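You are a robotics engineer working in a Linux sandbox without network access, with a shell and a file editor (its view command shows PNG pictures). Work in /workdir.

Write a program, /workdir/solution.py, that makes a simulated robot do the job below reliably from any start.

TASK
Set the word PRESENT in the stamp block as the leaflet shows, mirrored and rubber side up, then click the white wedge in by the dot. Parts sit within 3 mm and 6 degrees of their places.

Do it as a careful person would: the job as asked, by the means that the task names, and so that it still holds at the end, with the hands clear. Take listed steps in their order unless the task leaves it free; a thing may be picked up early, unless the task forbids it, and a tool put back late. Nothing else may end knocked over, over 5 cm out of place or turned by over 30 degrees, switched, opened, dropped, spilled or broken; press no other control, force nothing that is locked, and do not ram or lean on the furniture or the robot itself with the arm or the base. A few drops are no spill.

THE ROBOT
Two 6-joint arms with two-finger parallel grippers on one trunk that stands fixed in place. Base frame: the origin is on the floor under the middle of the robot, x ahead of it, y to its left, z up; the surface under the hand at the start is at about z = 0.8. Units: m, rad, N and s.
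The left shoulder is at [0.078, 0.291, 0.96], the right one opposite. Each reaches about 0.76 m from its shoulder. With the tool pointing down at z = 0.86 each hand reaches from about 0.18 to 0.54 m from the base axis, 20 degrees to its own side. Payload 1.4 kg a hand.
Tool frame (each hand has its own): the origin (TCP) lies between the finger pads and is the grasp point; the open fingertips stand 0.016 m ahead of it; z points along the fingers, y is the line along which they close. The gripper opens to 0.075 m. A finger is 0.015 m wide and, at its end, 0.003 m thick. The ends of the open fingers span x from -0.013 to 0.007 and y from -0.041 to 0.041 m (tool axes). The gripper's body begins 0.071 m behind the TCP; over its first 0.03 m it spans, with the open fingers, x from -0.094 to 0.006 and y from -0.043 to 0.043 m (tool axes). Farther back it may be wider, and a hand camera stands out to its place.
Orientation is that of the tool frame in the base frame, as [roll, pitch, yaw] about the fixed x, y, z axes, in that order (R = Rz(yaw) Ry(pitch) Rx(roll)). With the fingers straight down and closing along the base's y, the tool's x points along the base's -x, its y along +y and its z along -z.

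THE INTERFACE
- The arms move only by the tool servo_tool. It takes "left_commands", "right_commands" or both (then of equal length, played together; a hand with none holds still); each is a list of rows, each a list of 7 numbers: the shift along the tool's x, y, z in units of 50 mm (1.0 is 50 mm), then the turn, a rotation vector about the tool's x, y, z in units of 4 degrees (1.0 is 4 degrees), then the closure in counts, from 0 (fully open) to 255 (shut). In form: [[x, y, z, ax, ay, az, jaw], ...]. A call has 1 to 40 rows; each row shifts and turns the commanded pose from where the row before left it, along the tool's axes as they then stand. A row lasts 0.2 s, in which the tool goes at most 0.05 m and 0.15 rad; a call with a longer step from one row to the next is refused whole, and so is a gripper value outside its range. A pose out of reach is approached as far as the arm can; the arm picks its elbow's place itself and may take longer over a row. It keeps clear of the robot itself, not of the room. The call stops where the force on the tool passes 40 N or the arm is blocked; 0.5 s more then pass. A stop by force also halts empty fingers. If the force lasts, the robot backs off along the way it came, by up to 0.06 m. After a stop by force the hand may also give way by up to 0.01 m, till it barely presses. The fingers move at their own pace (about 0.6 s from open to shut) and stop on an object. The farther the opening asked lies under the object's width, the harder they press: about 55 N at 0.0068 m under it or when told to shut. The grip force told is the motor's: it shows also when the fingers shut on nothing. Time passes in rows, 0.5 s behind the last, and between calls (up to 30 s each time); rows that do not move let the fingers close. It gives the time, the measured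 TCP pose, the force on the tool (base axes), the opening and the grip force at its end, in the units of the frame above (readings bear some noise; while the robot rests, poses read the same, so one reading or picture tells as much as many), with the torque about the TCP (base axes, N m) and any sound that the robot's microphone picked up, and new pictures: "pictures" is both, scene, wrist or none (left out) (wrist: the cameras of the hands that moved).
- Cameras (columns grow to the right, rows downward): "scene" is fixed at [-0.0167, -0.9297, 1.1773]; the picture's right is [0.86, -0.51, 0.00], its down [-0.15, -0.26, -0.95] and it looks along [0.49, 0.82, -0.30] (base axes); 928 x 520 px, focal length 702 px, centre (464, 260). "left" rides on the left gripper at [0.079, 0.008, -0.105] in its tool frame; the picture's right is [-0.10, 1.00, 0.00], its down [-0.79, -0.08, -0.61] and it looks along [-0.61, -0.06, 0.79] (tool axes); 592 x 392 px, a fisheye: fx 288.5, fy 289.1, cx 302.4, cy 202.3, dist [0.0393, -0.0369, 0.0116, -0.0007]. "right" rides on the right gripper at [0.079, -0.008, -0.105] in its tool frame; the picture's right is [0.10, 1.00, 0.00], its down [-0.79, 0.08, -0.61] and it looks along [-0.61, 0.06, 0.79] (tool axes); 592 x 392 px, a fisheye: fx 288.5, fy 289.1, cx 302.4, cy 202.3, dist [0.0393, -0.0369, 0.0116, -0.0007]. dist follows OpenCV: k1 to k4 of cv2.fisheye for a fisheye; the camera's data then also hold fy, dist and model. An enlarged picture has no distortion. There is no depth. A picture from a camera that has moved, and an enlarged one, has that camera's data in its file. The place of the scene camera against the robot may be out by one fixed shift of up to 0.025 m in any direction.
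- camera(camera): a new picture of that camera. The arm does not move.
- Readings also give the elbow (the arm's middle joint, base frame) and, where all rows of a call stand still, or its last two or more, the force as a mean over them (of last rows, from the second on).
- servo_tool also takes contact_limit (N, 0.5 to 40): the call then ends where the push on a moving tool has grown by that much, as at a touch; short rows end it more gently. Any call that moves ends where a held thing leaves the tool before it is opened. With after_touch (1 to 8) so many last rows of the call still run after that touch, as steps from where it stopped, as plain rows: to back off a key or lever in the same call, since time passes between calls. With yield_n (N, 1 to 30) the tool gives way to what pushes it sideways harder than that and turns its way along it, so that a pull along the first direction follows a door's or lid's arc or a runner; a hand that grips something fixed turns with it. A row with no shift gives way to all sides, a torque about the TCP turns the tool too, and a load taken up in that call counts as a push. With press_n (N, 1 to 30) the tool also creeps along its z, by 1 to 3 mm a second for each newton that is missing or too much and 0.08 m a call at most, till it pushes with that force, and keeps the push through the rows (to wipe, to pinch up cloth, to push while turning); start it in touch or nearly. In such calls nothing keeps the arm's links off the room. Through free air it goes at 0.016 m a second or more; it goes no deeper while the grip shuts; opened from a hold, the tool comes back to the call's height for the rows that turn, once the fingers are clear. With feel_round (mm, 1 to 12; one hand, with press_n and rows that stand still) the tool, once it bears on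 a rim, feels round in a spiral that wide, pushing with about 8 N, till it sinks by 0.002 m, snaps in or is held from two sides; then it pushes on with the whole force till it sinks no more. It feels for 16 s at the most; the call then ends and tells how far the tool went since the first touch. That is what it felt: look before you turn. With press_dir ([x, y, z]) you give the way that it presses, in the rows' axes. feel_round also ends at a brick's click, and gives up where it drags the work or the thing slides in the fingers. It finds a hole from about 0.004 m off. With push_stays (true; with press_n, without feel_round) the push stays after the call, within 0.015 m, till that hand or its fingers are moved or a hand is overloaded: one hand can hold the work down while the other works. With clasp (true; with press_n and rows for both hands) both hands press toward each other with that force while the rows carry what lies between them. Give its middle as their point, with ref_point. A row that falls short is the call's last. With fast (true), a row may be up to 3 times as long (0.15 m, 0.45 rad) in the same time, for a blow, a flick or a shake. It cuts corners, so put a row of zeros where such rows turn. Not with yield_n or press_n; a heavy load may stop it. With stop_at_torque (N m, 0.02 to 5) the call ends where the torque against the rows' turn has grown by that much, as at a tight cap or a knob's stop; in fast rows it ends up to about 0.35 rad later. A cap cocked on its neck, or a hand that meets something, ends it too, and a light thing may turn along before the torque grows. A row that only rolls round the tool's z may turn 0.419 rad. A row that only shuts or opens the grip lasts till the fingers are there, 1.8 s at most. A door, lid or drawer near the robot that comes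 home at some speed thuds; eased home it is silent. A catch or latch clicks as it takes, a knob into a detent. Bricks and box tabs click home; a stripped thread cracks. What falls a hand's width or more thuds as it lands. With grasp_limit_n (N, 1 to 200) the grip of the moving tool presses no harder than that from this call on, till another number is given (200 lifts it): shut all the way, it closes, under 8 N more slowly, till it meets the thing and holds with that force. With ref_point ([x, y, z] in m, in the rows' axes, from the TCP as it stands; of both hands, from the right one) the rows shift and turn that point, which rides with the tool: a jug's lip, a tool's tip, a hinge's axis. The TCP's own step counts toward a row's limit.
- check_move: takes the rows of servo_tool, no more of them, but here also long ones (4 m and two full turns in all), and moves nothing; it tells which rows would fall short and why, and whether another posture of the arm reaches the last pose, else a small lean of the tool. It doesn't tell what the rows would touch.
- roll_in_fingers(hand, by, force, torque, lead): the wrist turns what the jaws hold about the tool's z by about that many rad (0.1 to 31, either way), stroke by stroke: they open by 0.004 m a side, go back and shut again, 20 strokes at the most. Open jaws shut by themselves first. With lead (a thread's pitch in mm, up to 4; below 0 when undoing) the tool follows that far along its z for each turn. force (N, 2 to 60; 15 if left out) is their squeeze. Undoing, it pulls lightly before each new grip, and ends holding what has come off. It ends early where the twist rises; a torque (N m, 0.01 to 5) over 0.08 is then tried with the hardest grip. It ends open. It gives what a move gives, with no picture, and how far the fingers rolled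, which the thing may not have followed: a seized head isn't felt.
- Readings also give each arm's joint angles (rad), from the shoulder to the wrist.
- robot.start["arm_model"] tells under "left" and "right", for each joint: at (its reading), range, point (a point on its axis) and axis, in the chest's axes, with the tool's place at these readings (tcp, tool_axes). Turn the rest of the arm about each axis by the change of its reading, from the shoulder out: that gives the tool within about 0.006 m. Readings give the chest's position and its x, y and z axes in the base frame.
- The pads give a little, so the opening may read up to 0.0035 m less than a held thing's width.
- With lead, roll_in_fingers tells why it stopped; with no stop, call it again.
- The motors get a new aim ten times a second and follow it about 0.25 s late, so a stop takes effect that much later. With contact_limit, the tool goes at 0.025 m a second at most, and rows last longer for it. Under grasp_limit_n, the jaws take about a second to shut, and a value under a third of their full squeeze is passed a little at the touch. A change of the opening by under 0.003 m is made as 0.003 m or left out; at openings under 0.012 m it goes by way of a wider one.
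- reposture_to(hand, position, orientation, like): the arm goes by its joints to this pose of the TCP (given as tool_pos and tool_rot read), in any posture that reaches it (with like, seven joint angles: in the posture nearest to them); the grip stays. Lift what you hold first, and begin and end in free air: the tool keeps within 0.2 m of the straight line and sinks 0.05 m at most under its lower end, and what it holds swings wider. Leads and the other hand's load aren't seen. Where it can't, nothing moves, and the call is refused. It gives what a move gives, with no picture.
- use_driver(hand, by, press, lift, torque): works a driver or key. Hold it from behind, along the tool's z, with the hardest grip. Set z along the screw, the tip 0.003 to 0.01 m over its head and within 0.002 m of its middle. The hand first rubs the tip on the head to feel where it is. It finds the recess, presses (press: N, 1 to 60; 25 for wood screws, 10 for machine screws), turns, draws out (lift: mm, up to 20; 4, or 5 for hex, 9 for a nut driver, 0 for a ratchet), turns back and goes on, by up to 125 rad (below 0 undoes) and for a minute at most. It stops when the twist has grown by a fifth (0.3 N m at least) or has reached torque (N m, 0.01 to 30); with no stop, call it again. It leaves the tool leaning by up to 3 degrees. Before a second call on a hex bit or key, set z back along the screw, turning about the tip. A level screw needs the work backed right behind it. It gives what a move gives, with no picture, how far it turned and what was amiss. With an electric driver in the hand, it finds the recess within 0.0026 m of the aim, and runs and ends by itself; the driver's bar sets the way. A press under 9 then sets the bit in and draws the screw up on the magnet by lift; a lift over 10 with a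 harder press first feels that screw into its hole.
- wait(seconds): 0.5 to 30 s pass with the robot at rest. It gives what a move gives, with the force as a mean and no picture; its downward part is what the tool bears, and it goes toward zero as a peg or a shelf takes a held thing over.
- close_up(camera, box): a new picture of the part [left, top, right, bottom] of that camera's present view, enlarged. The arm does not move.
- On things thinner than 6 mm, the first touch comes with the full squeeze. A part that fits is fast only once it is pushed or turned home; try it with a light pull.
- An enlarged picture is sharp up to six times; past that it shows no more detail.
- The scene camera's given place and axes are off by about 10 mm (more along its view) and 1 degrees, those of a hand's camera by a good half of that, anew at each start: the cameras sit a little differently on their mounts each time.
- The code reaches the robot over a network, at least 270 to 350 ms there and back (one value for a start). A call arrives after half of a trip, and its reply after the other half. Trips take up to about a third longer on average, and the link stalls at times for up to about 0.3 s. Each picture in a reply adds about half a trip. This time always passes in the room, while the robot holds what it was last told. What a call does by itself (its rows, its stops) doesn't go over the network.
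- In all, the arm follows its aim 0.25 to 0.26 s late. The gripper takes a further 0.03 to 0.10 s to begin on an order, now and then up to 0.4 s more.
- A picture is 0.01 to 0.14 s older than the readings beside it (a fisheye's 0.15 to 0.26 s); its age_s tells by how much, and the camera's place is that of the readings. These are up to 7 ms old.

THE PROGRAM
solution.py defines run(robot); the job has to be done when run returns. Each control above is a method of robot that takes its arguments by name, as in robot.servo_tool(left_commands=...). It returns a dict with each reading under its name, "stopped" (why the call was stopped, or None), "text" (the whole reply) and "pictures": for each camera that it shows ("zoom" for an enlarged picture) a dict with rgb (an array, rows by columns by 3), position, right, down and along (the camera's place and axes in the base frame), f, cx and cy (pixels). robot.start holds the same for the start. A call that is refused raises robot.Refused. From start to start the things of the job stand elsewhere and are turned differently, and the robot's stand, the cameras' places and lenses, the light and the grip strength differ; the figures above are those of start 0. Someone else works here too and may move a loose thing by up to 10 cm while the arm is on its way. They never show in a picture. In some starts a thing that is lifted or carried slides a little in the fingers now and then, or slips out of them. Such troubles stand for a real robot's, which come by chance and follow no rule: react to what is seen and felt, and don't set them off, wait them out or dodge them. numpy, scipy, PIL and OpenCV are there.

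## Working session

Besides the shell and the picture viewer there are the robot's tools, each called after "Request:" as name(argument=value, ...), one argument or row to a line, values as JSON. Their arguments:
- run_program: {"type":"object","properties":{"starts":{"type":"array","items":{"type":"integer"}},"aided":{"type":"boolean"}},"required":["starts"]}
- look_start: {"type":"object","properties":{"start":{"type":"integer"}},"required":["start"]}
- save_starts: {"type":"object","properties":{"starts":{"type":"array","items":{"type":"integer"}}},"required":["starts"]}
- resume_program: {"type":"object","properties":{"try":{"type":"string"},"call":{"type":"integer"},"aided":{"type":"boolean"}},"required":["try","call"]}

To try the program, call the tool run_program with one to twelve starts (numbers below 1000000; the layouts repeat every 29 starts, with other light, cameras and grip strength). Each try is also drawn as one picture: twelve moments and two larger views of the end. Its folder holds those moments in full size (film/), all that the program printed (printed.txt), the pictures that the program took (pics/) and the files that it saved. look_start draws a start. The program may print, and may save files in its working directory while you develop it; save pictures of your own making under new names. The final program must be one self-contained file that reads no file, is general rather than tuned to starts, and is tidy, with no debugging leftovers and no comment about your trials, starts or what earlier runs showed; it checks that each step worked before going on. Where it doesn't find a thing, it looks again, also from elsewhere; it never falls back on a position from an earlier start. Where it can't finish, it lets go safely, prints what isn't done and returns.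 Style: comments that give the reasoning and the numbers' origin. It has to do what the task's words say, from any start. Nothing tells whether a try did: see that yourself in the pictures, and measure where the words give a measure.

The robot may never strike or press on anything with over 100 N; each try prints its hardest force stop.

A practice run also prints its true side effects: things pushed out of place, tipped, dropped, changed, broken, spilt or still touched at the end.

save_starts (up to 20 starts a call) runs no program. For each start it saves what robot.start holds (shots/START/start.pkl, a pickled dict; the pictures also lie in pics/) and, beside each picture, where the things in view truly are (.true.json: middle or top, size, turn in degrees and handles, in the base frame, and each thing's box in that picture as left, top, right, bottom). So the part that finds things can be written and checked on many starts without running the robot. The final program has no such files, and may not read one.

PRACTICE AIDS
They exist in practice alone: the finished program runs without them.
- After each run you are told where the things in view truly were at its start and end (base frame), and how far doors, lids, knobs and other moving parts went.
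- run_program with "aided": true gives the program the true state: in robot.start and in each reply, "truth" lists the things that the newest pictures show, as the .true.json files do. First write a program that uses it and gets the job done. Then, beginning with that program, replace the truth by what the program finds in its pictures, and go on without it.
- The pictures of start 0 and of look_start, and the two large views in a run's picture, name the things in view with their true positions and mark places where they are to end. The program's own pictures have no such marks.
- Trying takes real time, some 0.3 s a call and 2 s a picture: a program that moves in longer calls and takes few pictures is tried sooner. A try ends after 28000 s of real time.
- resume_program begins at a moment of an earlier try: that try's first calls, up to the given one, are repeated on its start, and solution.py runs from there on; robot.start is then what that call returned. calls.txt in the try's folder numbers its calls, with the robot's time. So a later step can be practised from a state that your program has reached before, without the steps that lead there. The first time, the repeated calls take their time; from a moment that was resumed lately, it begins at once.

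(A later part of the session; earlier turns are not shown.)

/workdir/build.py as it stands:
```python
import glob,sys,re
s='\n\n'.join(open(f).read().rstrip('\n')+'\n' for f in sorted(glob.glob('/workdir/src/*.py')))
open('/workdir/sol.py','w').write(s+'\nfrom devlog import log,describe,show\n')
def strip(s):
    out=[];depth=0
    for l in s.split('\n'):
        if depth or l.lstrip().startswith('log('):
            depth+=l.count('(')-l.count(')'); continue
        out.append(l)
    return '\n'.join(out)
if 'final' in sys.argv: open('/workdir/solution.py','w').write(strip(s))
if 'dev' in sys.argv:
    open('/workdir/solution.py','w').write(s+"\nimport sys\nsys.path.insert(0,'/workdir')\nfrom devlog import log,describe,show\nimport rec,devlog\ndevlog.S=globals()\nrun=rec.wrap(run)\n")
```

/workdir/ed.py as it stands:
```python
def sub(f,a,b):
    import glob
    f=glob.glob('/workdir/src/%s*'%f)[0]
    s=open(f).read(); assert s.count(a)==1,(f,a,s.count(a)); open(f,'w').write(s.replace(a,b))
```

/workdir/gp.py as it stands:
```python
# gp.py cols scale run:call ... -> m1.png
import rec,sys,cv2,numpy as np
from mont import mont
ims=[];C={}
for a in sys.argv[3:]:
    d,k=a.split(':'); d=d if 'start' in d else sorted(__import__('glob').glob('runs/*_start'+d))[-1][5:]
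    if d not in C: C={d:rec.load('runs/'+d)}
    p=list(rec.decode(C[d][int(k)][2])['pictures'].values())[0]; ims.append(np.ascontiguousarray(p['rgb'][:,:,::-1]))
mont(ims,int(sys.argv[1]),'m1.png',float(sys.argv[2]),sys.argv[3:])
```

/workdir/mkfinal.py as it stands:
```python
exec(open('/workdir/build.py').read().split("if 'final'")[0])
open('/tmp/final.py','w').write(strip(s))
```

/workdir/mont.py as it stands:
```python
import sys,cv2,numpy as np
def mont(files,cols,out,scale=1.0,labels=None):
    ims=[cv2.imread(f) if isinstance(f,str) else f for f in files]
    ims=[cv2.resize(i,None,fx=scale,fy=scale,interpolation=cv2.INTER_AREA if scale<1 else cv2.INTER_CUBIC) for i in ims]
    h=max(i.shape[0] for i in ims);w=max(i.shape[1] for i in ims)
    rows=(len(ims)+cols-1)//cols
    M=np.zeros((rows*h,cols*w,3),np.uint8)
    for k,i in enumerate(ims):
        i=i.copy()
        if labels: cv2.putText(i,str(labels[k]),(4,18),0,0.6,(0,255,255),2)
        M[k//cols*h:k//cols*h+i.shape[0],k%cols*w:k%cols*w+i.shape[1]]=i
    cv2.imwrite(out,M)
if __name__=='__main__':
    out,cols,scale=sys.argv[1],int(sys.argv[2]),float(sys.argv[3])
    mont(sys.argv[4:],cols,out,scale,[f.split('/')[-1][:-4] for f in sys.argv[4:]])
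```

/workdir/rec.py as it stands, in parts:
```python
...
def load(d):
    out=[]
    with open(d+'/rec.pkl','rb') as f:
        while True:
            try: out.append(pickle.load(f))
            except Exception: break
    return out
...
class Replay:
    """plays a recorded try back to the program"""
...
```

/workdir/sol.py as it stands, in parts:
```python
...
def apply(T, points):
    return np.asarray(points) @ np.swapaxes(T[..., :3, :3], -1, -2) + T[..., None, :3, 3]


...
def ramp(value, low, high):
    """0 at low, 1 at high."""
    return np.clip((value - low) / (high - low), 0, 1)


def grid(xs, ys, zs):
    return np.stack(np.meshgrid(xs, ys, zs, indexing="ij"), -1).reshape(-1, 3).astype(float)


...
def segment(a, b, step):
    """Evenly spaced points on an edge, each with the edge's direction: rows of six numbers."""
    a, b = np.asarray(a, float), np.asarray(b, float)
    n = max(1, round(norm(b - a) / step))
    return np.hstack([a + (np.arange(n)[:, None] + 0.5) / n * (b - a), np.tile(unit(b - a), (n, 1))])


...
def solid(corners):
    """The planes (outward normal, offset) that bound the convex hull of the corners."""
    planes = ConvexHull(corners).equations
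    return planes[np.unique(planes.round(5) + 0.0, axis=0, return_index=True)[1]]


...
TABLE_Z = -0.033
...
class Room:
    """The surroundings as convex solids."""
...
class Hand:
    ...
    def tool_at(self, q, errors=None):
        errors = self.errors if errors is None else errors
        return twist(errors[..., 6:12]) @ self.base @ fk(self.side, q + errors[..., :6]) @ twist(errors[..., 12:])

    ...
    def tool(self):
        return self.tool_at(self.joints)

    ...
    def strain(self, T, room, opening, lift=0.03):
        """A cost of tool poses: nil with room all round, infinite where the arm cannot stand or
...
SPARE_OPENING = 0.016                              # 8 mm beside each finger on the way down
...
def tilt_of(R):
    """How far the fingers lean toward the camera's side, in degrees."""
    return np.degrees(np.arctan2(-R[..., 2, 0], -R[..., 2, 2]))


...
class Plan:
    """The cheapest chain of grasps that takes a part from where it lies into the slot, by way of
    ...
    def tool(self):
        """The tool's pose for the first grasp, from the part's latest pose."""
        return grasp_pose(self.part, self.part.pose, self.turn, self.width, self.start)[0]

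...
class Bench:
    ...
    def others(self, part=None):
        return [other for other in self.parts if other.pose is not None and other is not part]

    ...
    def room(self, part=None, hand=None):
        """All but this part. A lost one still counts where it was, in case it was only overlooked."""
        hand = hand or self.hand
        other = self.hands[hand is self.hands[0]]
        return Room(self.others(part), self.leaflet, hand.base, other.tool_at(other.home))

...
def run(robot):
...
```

```bash
cd /workdir && awk -F'[][ ]' '$2>=555 && $2<=590' runs/025_start140/log.txt | cut -c1-170; sed -n 556,580p runs/025_start140/calls.txt | cut -c1-200; python3 - <<'E'
import rec
L=rec.load('runs/025_start140')
print([(i,x[0],x[1].get('camera')) for i,x in enumerate(L) if 560<=i<=590 and x[0] in('camera','close_up')])
for i in range(566,580):
    r=L[i][2]; print(i,L[i][0],r.get('left_tool_pos'),r.get('left_tool_rot'),r.get('left_opening'),r.get('left_force'),r.get('right_tool_pos'))
E
```

```text
[555 942]   follow [ -1. -18.  24. -14.  -6.  -2.] [-5. -4. -3.  3.  2. -7.] True True
[556 942]   place left  share 0.87  [ 0.4 -0.8  0.   3.9 -0.8 -1.8]
[557 948]   follow [   0.   54. -116.   64.    2.    6.] [-5. -2. -5.  5.  3. -7.] True True
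[558 948]   place left  share 0.89  [ 0.9 -0.4 -0.5 -0.3  4.2 -3.6]
[558 948]   adopt P 0.58 (-94.5 157.1 -13.0) yaw -16 tilt 90 ERR [0.5 1.1 3. ] dyaw -89 ttilt 90
[559 956]   follow [ 2. -3. -1.  1.  4. -3.] [-5. -4. -3.  3.  3. -8.] True True
[560 956]   place left  share 0.86  [ 0.4 -0.3  0.9 -1.8  3.   0.4]
[560 956]   adopt P 0.53 (-96.3 157.2 -15.6) yaw -78 tilt 90 ERR [-1.3  1.2  0.4] dyaw -151 ttilt 90
[561 956] inspect P left 0.69 rival 0.63 (-95.8 156.7 -15.6) yaw 72 tilt 90 ERR [-0.8  0.7  0.4] dyaw -1 ttilt 90 
[562 961]   follow [ 1. -3.  2.  1. -5.  4.] [-6. -4. -3.  2.  2. -7.] True True
[563 961]   place left  share 0.86  [ 1.2  0.7 -0.6 -2.4  2.  -1.1]
[564 961] inspect P left 0.74 rival 0.67 (-94.5 156.0 -15.7) yaw 103 tilt 90 ERR [0.5 0.  0.3] dyaw 30 ttilt 90 
[565 967]   follow [  3.   8. -10.   3.   1.   1.] [-6. -3. -3.  2.  3. -8.] True True
[566 967]   place left  share 0.95  [ 0.9 -0.4  0.5  1.2  2.3 -4.8]
[567 967] inspect P left 0.74 rival 0.67 (-94.5 156.0 -15.7) yaw 103 tilt 90 ERR [0.5 0.  0.3] dyaw 30 ttilt 90 
[567 967] plan P 5.65 left [0. 1. 0.] tilt 55 [-0.059  0.017 30.   ]
[568 976]   follow [1. 2. 1. 5. 3. 3.] [-7. -4. -2.  2.  3. -8.] True True
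[569 976]   place left  share 0.77  [-0.7 -0.9 -0.1  0.5 -2.1 -9.7]
[569 976] check P hidden
[570 977]   follow [-1. 12. -5.  7.  3.  1.] [-7. -5. -2.  1.  3. -8.] True True
[571 979]   follow [-1.  5. -6. 11.  2.  1.] [-7. -7. -1. -0.  2. -9.] True True
[572 979]   place left  share 0.91  [-0.3 -0.2 -0.9 -1.  -0.2 -1.8]
[572 979] check P hidden
[572 979]   settle [-1.1 -0.3 -1. ]
[572 979]   settle [-1.1 -0.3 -1. ]
[573 981] grip P 21.0 of 22.0 58.0
[574 983]   follow [ 1.  5. -9.  5.  0. -1.] [-6. -7. -0. -2.  2. -9.] True True
[575 983]   place left  share 0.70  [-0.6 -0.1  0.6  0.2  1.  -2.4]
[576 983] load P 0.82 [-0.3  0.3 -0.1] 4.0 (-93.5 157.3 14.9) yaw -9 tilt 90 ERR [-0.5  1.3  0.9] dyaw -14 ttilt 90 
[576 983] destination 5.14 False (-110.0 -80.0 -12.0) yaw -150 tilt 0 tilt -35
[577 991]   follow [ -4. -30.  56. -40.  -1.  -4.] [-7. -8.  1. -3.  2. -9.] True True
[578 991]   place left  share 0.90  [ 0.7 -1.4 -0.6 -1.4  3.7  2. ]
[579 991] load P 0.86 [-0.  0.  0.] 0.0 (-112.3 -81.5 9.2) yaw -150 tilt 1 ERR [-1.3  0.5  0.2] dyaw 0 ttilt 2 
[580 994]   follow [ -1. -15.  26. -19.   5.  -7.] [-6. -6. -1. -0.  2. -8.] False True
[580 994]   settle [-0.1  0.7  1.6]
[580 994]   settle [-0.1  0.7  1.6]
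[582 998]   follow [ -3.  -3.  10. -10.   6.  -9.] [-6. -6. -1. -0.  2. -8.] True True
[583 1001]   follow [  0.  -5.  37. -12.  -1.  -1.] [-6. -5. -3.  1.  1. -7.] True True
[584 1001]   place left  share 0.95  [ 1.1  0.9  0.  -2.4 -2.7 -4.8]
[584 1001]   adopt P 0.52 (-112.4 -80.1 -12.1) yaw -151 tilt 0 ERR [-1.4 -0.1 -0.1] dyaw -1 ttilt 0
[585 1001] inspect P left 0.86 rival 0.66 (-112.1 -80.7 -12.1) yaw -150 tilt 0 ERR [-1.1 -0.7 -0.1] dyaw -0 ttilt 0 
[585 1001] plan P 3.15 right [ 0. -1.  0.] tilt 15 [ 0.026 -0.045 30.   ]
[586 1010]   follow [ 12. -12.   5.  -4.   3.   6.] [-6. -5. -5.  3.  1. -7.] True True
[587 1014]   follow [-1.  6. -8. 14. -4.  3.] [-1. -4.  4. -2.  1.  0.] True True
[588 1014]   place right dazzled share 0.93  [-0.7  1.   1.4 -4.7 -0.9 -2.9]
[589 1014] check P 0.93 1.9 (-111.4 -79.1 -12.4) yaw -150 tilt 0 ERR [-0.4  0.9 -0.4] dyaw -0 ttilt 0 
[590 1017]   follow [-0. -5.  5. -3.  2. -3.] [-0. -5.  5. -4.  1. -0.] True True
556 942.0 s camera
557 947.9 s servo_tool
558 948.2 s camera
559 956.1 s servo_tool
560 956.4 s camera
561 957.2 s close_up
562 961.0 s servo_tool
563 961.4 s camera
564 961.9 s close_up
565 966.8 s servo_tool
566 967.1 s camera
567 967.7 s close_up
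568 975.5 s servo_tool
569 975.8 s camera
570 977.3 s servo_tool
571 979.3 s servo_tool
572 979.6 s camera
573 981.3 s servo_tool
574 983.3 s servo_tool
575 983.6 s camera
576 984.2 s close_up
577 990.9 s servo_tool
578 991.2 s camera
579 991.8 s close_up
580 994.0 s servo_tool
[(560, 'camera', 'left'), (561, 'close_up', 'left'), (563, 'camera', 'left'), (564, 'close_up', 'left'), (566, 'camera', 'left'), (567, 'close_up', 'left'), (569, 'camera', 'left'), (572, 'camera', 'left'), (575, 'camera', 'left'), (576, 'close_up', 'left'), (578, 'camera', 'left'), (579, 'close_up', 'left'), (584, 'camera', 'left'), (585, 'close_up', 'left'), (588, 'camera', 'right'), (589, 'close_up', 'right')]
566 camera None None None None None
567 close_up None None None None None
568 servo_tool [0.4115, 0.1639, 0.854] [-3.04, 0.949, 1.389] 0.0381 [-1.0, -0.1, 1.4] [0.2367, -0.3313, 1.0318]
569 camera None None None None None
570 servo_tool [0.411, 0.163, 0.846] [-3.02, 0.953, 1.409] 0.0381 [3.8, 1.3, 1.4] [0.2367, -0.3314, 1.0318]
571 servo_tool [0.4112, 0.1627, 0.8262] [-3.026, 0.953, 1.404] 0.0381 [1.9, 0.8, 0.8] [0.2367, -0.3313, 1.0318]
572 camera None None None None None
573 servo_tool [0.4109, 0.1619, 0.8247] [-3.023, 0.955, 1.409] 0.021 [0.4, -0.1, 0.5] [0.2367, -0.3314, 1.0318]
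574 servo_tool [0.4126, 0.1623, 0.8547] [-3.019, 0.955, 1.414] 0.021 [-0.2, -0.4, -2.1] [0.2367, -0.3314, 1.0318]
575 camera None None None None None
576 close_up None None None None None
577 servo_tool [0.3874, -0.092, 0.8638] [3.096, -0.609, 0.585] 0.021 [-1.6, 6.4, 0.5] [0.2366, -0.3314, 1.0318]
578 camera None None None None None
579 close_up None None None None None
```

```bash
cd /workdir && awk -F'[][ ]' '$2>=380 && $2<=556' runs/025_start140/log.txt | grep -v "follow\|place \|settle" | cut -c1-150; python3 gp.py 2 1 025_start140:566 025_start140:569 025_start140:572 025_start140:575
```

```text
[383 661] load R 0.57 [-0. -0.  0.] 3.0 (-0.0 -33.6 5.9) yaw -90 tilt 0 ERR [ 1.  -1.6  0.9] dyaw -0 ttilt 2 
[383 661] down [ 0.1  0.3 -6.1] [-0.8  0.5  0. ] [-0.1 -0.5 -0.2] [-0.6, 1.0, 0.4]
[384 664] slid 0.004 lag 4.7 z -7.3 [4.6, -2.5, -0.2]
[388 668] seat R 0.69 expected 0.69 True (0.2 -28.7 3.2) yaw -90 tilt 0 ERR [1.2 0.3 1.2] dyaw -1 ttilt 0 
[391 674] inspect P left 0.76 rival 0.59 (-26.3 163.0 -12.1) yaw 17 tilt 0 ERR [ 0.7  1.  -0.1] dyaw 0 ttilt 0 
[391 674] plan P 2.80 left [0. 1. 0.] tilt 40 [ 0.021 -0.068 30.   ]
[394 679] check P 0.85 1.4 (-25.1 163.4 -11.5) yaw 17 tilt 0 ERR [1.9 1.4 0.5] dyaw 0 ttilt 0 
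[398 683] check P 0.79 0.7 (-25.4 163.3 -11.3) yaw 17 tilt 1 ERR [1.6 1.3 0.7] dyaw 0 ttilt 0 
[399 686] grip P 20.6 of 22.0 57.7
[402 688] load P 0.70 [0.1 0.2 0. ] 6.0 (-25.1 162.3 17.9) yaw 17 tilt 1 ERR [0.9 1.3 0.9] dyaw -0 ttilt 1 
[402 688] destination 2.66 True (0.0 -51.9 5.0) yaw -90 tilt 0 tilt 41
[405 695] load P 0.72 [ 0.  0. -0.] 0.0 (0.6 -52.2 35.5) yaw -90 tilt 1 ERR [ 0.6 -0.2  0.5] dyaw 0 ttilt 1 
[407 699] beside [-0.4  0.3  8. ] [4.3, -2.3, 0.2]
[409 699] load P 0.64 [-0.1 -0.   0. ] -0.0 (-0.0 -51.7 19.0) yaw -90 tilt 0 ERR [ 1.  -0.7  1. ] dyaw -1 ttilt 2 
[412 703] load P 0.42 [-0.  0. -0.] 3.0 (0.0 -52.6 3.5) yaw -90 tilt 0 ERR [ 1.  -2.6  0.5] dyaw -0 ttilt 1 
[412 703] SETBACK the P cannot be made out in the fingers
[415 706] load P 0.71 [ 0.1 -0.  -0. ] 0.0 (0.7 -51.9 27.6) yaw -90 tilt 0 ERR [ 0.7 -1.9  0.6] dyaw -0 ttilt 1 
[418 711] load P 0.71 [ 0.  0. -0.] 1.0 (-112.2 -201.8 11.7) yaw -90 tilt 0 ERR [-0.2 -2.8 -0.3] dyaw -0 ttilt 1 
[426 724] seat T 0.79 expected 0.78 False (-5.0 61.1 9.0) yaw -91 tilt 5 ERR [-4.   1.1  7. ] dyaw -1 ttilt 0 
[427 724] seat N 0.82 expected 0.82 True (0.4 40.3 2.9) yaw -90 tilt 0 ERR [ 0.4 -0.7  0.9] dyaw 180 ttilt 0 
[428 724] seat E 0.78 expected 0.78 True (0.1 21.5 2.9) yaw -90 tilt 0 ERR [ 1.1 -0.5  0.9] dyaw -0 ttilt 0 
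[429 724] seat S 0.74 expected 0.70 True (0.4 5.9 2.9) yaw -91 tilt 0 ERR [ 0.4 -1.1  0.9] dyaw -1 ttilt 0 
[430 724] seat E 0.78 expected 0.77 True (0.7 -9.4 2.0) yaw -89 tilt 3 ERR [ 1.7 -0.4 -0. ] dyaw 1 ttilt 0 
[431 724] seat R 0.82 expected 0.81 True (-0.1 -28.9 2.8) yaw -89 tilt 0 ERR [ 0.9 -0.9  0.8] dyaw 0 ttilt 0 
[434 738] seat T 0.84 expected 0.84 True (-0.4 60.0 3.0) yaw -90 tilt 0 ERR [0.6 0.  1. ] dyaw -0 ttilt 0 
[436 746]   adopt P 0.56 (-112.5 -199.0 -11.7) yaw -100 tilt 4 ERR [ 0.5 -1.   0.3] dyaw -10 ttilt 0
[437 746] inspect P left 0.90 rival 0.72 (-111.6 -200.0 -12.3) yaw -90 tilt 0 ERR [ 1.4 -2.  -0.3] dyaw 0 ttilt 0 
[437 746] plan P 2.80 left [0. 1. 0.] tilt 40 [ 0.079  0.001 30.   ]
[440 752] check P 0.81 1.5 (-112.9 -200.2 -11.9) yaw -90 tilt 0 ERR [ 0.1 -2.2  0.1] dyaw 0 ttilt 0 
[444 756] check P 0.75 1.1 (-113.0 -199.4 -11.4) yaw -89 tilt 1 ERR [-0.  -1.4  0.6] dyaw 1 ttilt 0 
[445 759] grip P 20.6 of 22.0 58.2
[448 761] load P 0.72 [ 0.   0.1 -0.1] 4.0 (-114.6 -197.5 13.4) yaw -90 tilt 1 ERR [ 0.4 -0.5  0.4] dyaw -0 ttilt 0 
[448 761] destination 2.80 True (0.0 -53.5 5.0) yaw -90 tilt 0 tilt 41
[451 765] load P 0.71 [ 0.1  0.  -0.1] 2.0 (1.2 -53.8 34.8) yaw -90 tilt 0 ERR [ 0.2 -0.8  0.8] dyaw -0 ttilt 1 
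[453 769] beside [-0.6  0.7  7. ] [-0.6, 0.9, -0.9]
[455 769] load P 0.65 [-0.1 -0.   0. ] -0.0 (-0.3 -52.9 19.8) yaw -90 tilt 0 ERR [ 0.7 -1.9  0.8] dyaw 0 ttilt 1 
[458 773] load P 0.55 [-0.  0. -0.] 2.0 (0.1 -53.3 4.0) yaw -90 tilt 0 ERR [ 1.1 -3.3  1. ] dyaw -1 ttilt 1 
[458 773] down [ 0.1  0.2 -8. ] [0. 0. 0.] [0.4 0.1 0.2] [-2.5, 1.0, 2.0]
[459 776] slid 0.004 lag 4.5 z -5.7 [4.4, -2.5, -0.3]
[463 781] seat P 0.62 expected 0.62 True (0.3 -45.4 3.0) yaw -90 tilt 0 ERR [0.3 0.6 1. ] dyaw 1 ttilt 0 
[466 787] inspect wedge left 0.73 rival 0.57 (15.5 -116.7 -17.1) yaw 33 tilt 90 ERR [ 2.5  0.3 -0.1] dyaw -69 ttilt 90 
[466 787] plan wedge 11.00 right [ 0. -1.  0.] tilt 50 [-2.714 10.144 30.   ]
[470 801] check wedge 0.70 2.3 (13.7 -116.0 -15.9) yaw 91 tilt 91 ERR [0.7 1.  1.1] dyaw -11 ttilt 90 
[474 806] check wedge 0.67 1.3 (13.2 -114.9 -15.9) yaw 75 tilt 91 ERR [0.2 2.1 1.1] dyaw -27 ttilt 90 
[475 808] grip wedge 20.6 of 22.0 58.0
[478 811] load wedge 0.73 [1.5 0.1 2.2] 253.0 (10.1 -103.9 8.3) yaw -76 tilt 77 ERR [ 0.1  5.1 -1.7] dyaw -92 ttilt 90 
[478 811] destination 4.02 True (0.0 -67.4 3.3) yaw 90 tilt 0 tilt -25
[481 821] load wedge 0.73 [0.1 0.  0. ] -1.0 (0.3 -66.7 33.2) yaw 90 tilt 0 ERR [ 0.3  4.3 -1.8] dyaw 180 ttilt 14 
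[483 826] beside [-1.3  0.9  5.8] [1.0, 0.8, 1.9]
[484 827] closed [-0.4  1.7  3.6] [-3.6, -0.5, 0.3]
[486 827] load wedge 0.73 [ 0. -0. -0.] -0.0 (0.8 -58.6 13.7) yaw 90 tilt 0 ERR [ 0.8  7.4 -2.3] dyaw 180 ttilt 14 
[489 830] load wedge 0.73 [ 0.  -0.  -0.1] -0.0 (0.2 -60.4 6.9) yaw 90 tilt 1 ERR [ 0.2  5.6 -3.1] dyaw 180 ttilt 14 
[489 830] down [ 0.3  0.7 -3.3] [0. 0. 0.] [ 0.4 -0.3 -0. ] [0.8, -0.4, 4.3]
[493 835] seat wedge 0.54 expected 0.40 False (-0.3 -62.9 9.2) yaw 86 tilt 24 ERR [0.7 0.1 0.2] dyaw -180 ttilt 22 
[497 846] seat T 0.86 expected 0.86 True (-0.1 60.1 3.1) yaw -90 tilt 0 ERR [0.9 1.1 1.1] dyaw -0 ttilt 0 
[498 846] seat N 0.96 expected 0.96 True (0.4 40.6 3.1) yaw -90 tilt 0 ERR [0.4 0.6 1.1] dyaw 180 ttilt 0 
[499 846] seat E 0.93 expected 0.92 True (0.0 21.8 3.4) yaw -90 tilt 4 ERR [1.  0.8 1.4] dyaw -0 ttilt 0 
[500 846] seat S 0.88 expected 0.88 True (0.3 6.7 2.9) yaw -90 tilt 0 ERR [0.3 0.7 0.9] dyaw -0 ttilt 0 
[501 846] seat E 0.83 expected 0.83 True (0.1 -8.8 2.9) yaw -90 tilt 0 ERR [0.1 1.2 0.9] dyaw -0 ttilt 0 
[502 846] seat R 0.80 expected 0.80 True (-0.1 -26.2 2.9) yaw -90 tilt 0 ERR [0.9 0.8 0.9] dyaw -0 ttilt 0 
[503 846] seat P 0.79 expected 0.79 True (0.2 -43.8 2.9) yaw -90 tilt 0 ERR [0.2 1.2 0.9] dyaw 1 ttilt 0 
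[506 860] inspect wedge left 0.71 rival 0.54 (1.1 -62.8 8.3) yaw -94 tilt 23 ERR [ 2.1  0.2 -0.7] dyaw -0 ttilt 22 
[509 864] inspect wedge left 0.70 rival 0.59 (0.5 -62.4 8.9) yaw 86 tilt 22 ERR [ 1.5  0.6 -0.1] dyaw 180 ttilt 22 
[509 864] plan wedge 5.81 left [ 0. -1.  0.] tilt 42 [-0.661  0.041 30.   ]
[512 869] check wedge 0.62 0.9 (0.0 -62.2 9.6) yaw 86 tilt 22 ERR [1.  0.8 0.6] dyaw 180 ttilt 22 
[516 874] check wedge 0.60 0.6 (-0.0 -62.6 9.2) yaw 86 tilt 22 ERR [1.  0.4 0.2] dyaw 180 ttilt 22 
[519 879] grip wedge 21.0 of 22.0 58.0
[522 881] load wedge 0.54 [-5.2 -2.6 -2.9] -756.0 (-5.5 -62.9 36.9) yaw 85 tilt 65 ERR [-3.5 -0.9  3.9] dyaw 179 ttilt 22 
[525 884] load wedge 0.54 [ 0.  -0.1  0. ] 0.0 (-6.6 -60.8 62.5) yaw 85 tilt 65 ERR [-3.6  1.2  3.5] dyaw 179 ttilt 22 
[528 890] load wedge 0.68 [-0.1  0.3  0.1] 7.0 (-110.1 118.3 7.1) yaw 71 tilt 0 ERR [-4.1 -1.7  2.1] dyaw -180 ttilt 42 
[535 902] seat T 0.89 expected 0.89 True (-0.5 60.0 3.2) yaw -90 tilt 0 ERR [-0.5  1.   1.2] dyaw -0 ttilt 0 
[536 902] seat N 0.87 expected 0.87 True (0.2 40.3 2.9) yaw -90 tilt 0 ERR [0.2 0.3 0.9] dyaw 180 ttilt 0 
[537 902] seat E 0.83 expected 0.76 True (0.2 21.5 2.9) yaw -91 tilt 0 ERR [0.2 0.5 0.9] dyaw -1 ttilt 0 
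[538 902] seat S 0.82 expected 0.82 True (0.4 6.0 2.9) yaw -90 tilt 0 ERR [-0.6  0.   0.9] dyaw -0 ttilt 0 
[539 902] seat E 0.85 expected 0.85 True (0.2 -11.9 2.9) yaw -90 tilt 0 ERR [0.2 0.1 0.9] dyaw 1 ttilt 0 
[540 902] seat R 0.83 expected 0.83 True (0.2 -29.8 2.8) yaw -91 tilt 0 ERR [0.2 0.2 0.8] dyaw 1 ttilt 0 
[541 902] seat P 0.38 expected 0.32 False (2.7 -28.4 3.0) yaw 178 tilt 0 ERR [  97.7 -184.4   19. ] dyaw 105 ttilt 90 
[544 917] seat P 0.39 expected 0.23 False (-1.1 -32.3 4.1) yaw -91 tilt 14 ERR [  93.9 -188.3   20.1] dyaw -164 ttilt 90 
[547 923] seat P 0.45 expected 0.29 False (-0.1 -30.3 3.0) yaw -91 tilt 0 ERR [  94.9 -186.3   19. ] dyaw -164 ttilt 90 
[550 929] inspect P left 0.00 rival 0.40 (-0.4 -30.5 3.0) yaw -97 tilt 0 ERR [  94.6 -186.5   19. ] dyaw -170 ttilt 90 
```

View /workdir/m1.png

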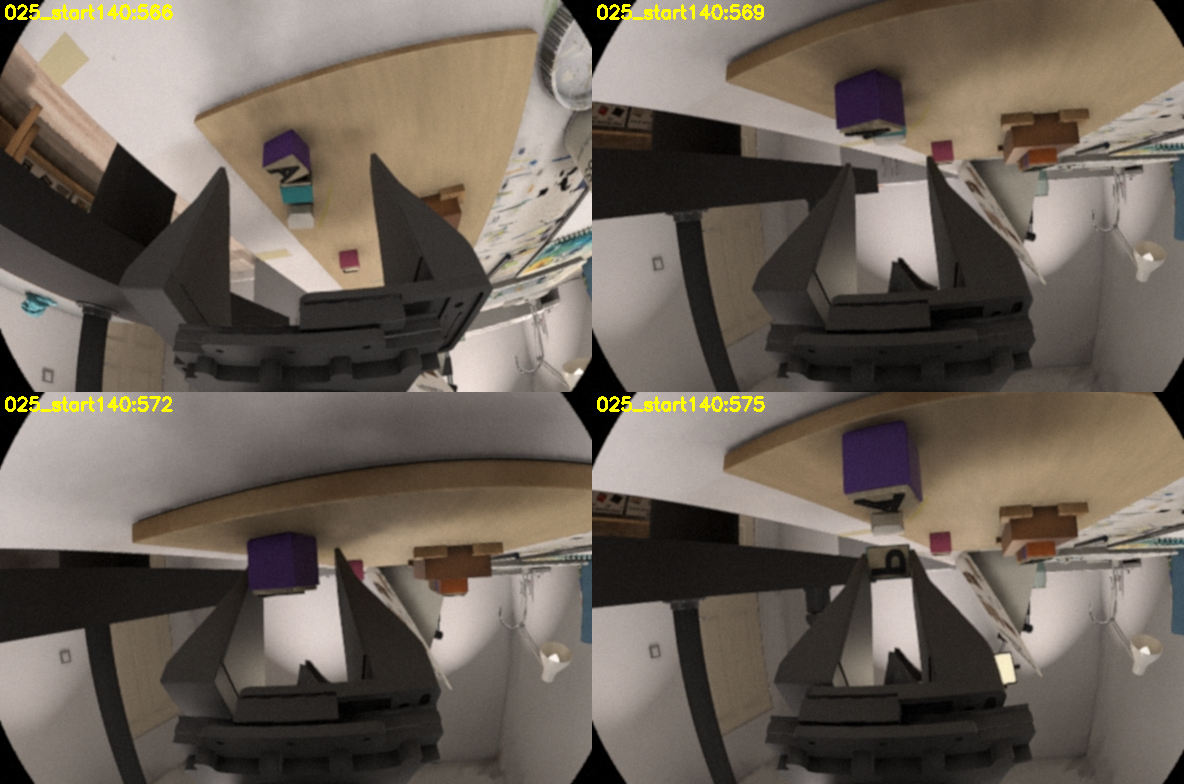

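```bash
cd /workdir && python3 - <<'E'
from ed import sub
sub('6','''        # A stamp's rubber is narrower than its body, so its box ends at the plate.
        things += [apply(part.pose, grid((-1, 1), (-1, 1), (-1, 0.9)) * part.half) for part in parts]
''','')
sub('6','''        self.things = [(corners.min(0) - 0.07, corners.max(0) + 0.07, solid(corners).astype(np.float32))
                       for corners in things]

    def gaps(self, points):
        """The distance of each point from the nearest solid, up to 7 cm."""
''','''        # A stamp's rubber is narrower than its body, so its box ends at the plate.
        boxes = [apply(part.pose, grid((-1, 1), (-1, 1), (-1, 0.9)) * part.half) for part in parts]
        self.fixed, self.loose = ([(corners.min(0) - 0.07, corners.max(0) + 0.07, solid(corners).astype(np.float32))
                                   for corners in group] for group in (things, boxes))

    def gaps(self, points, only_parts=False):
        """The distance of each point from the nearest solid, up to 7 cm."""
''')
sub('6','''        gaps = np.minimum(z - TABLE_Z, 0.07)
        for low, high, planes in self.things:
''','''        gaps = np.full_like(z, 0.07) if only_parts else np.minimum(z - TABLE_Z, 0.07)
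        for low, high, planes in self.loose if only_parts else self.fixed + self.loose:
''')
sub('8','''def grasp_pose(part, T, turn, width, start=None):
''','''def catching(tools, width, room):
    """A cost of tool poses whose fingers, shut on a part this wide, would also catch a neighbour
    that the open fingers straddle. The pads give by 2 mm, and 3 mm more allow for error."""
    edges = np.vstack([segment((0.006, 0, 0.016), (0.0075, 0, -0.04), 0.005),
                       segment((-0.006, 0, 0.016), (-0.057, 0, -0.04), 0.005)])[:, :3]
    points = np.vstack([edges + (0, s * (width / 2 - 0.002), 0) for s in (1, -1)])
    return 10 * ramp(room.gaps(apply(tools, points), only_parts=True).min(-1), 0.003, -0.002) ** 2


def grasp_pose(part, T, turn, width, start=None):
''')
sub('8','''            costs[which, grasp] = (hand.strain(tools, room, width + SPARE_OPENING) + 1.5 * blind
                                   + np.where''','''            strain = hand.strain(tools, room, width + SPARE_OPENING)
            strain[np.isfinite(strain)] += catching(tools[np.isfinite(strain)], width, room)
            costs[which, grasp] = (strain + 1.5 * blind
                                   + np.where''')
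sub('8','''                costs = self.hand.strain(tools[ok], room, self.width + 0.012) + extra + self.remaining[ok]
''','''                costs = (self.hand.strain(tools[ok], room, self.width + 0.012) + catching(tools[ok], self.width, room)
                         + extra + self.remaining[ok])
''')
E
grep -n "\.things" src/*.py; python3 build.py && python3 mkfinal.py && python3 lint.py /tmp/final.py
cat > rp3.py <<'E'
# replay with the OLD code up to a call, and at each Plan also show what the NEW code would choose
import sys,rec,devlog,time,importlib,numpy as np
import sol as new
old=importlib.import_module(sys.argv[2]); devlog.QUIET[0]=True
P=old.Plan
class Both(P):
    def __init__(s,hands,part,y,rooms):
        t=time.process_time(); P.__init__(s,hands,part,y,rooms); t1=time.process_time()-t
        job=JOB[0]
        nr=[new.Room(job.others(part),job.leaflet,h.base,hands[h is hands[0]].tool_at(hands[h is hands[0]].home)) for h in hands]
        c=new.catching(s.tool()[None],s.width,nr[hands.index(s.hand)])[0]
        t=time.process_time()
        try:
            n=new.Plan(hands,part,y,nr); t2=time.process_time()-t
            same=n.hand is s.hand and np.allclose(n.turn,s.turn)
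            if not same or c>0: print(rec.NOW[0],part.name,'catch %.1f'%c,'old',s.hand.side,round(float(new.tilt_of(s.tool()[:3,:3]))),'new',n.hand.side,round(float(new.tilt_of(n.tool()[:3,:3]))),'catch %.1f'%new.catching(n.tool()[None],n.width,nr[hands.index(n.hand)])[0],'t %.1f %.1f'%(t1,t2),flush=True)
        except new.Setback as e: print(rec.NOW[0],part.name,'NEW FAILS',e)
old.Plan=Both; JOB=[]
J=old.Job
class J2(J):
    def __init__(s,r): J.__init__(s,r); JOB.append(s)
old.Job=J2
R=rec.Replay('runs/'+sys.argv[1])
try: old.run(R); print(sys.argv[1],'ended at',R.n,len(R.L))
except R.End as e: print(sys.argv[1],e,len(R.L))
E
(timeout 560 python3 rp3.py 025_start140 sol_025 > /tmp/a.txt 2>&1) & (timeout 560 python3 rp3.py 025_start147 sol_025 > /tmp/b.txt 2>&1); wait; cat /tmp/a.txt /tmp/b.txt
```

```text
unused globals {'run'}
unused attrs set()
unknown attrs set()
long lines []
509 wedge catch 0.6 old left 42 new left 42 catch 0.6 t 1.5 1.5
567 P catch 10.0 old left 55 new left 10 catch 0.0 t 3.6 4.0
[682] ODD None {'heard': 'snap'}
PRESENT is set, and the wedge has clicked in.
025_start140 ended at 695 696
[470] ODD stopped in row 1 (right hand): the held thing left the tool; the commanded pose is now the measured one {'stopped in row 1 (right hand)': 'the held thing left the tool; the commanded pose is now the measured one'}
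[544] ODD None {'heard': 'snap'}
PRESENT is set, and the wedge has clicked in.
025_start147 ended at 556 557
```

```bash
cd /workdir && echo "GLARE={}" > glare.txt && python3 build.py dev && cp sol.py sol_026.py
```

```text
(no output)
```

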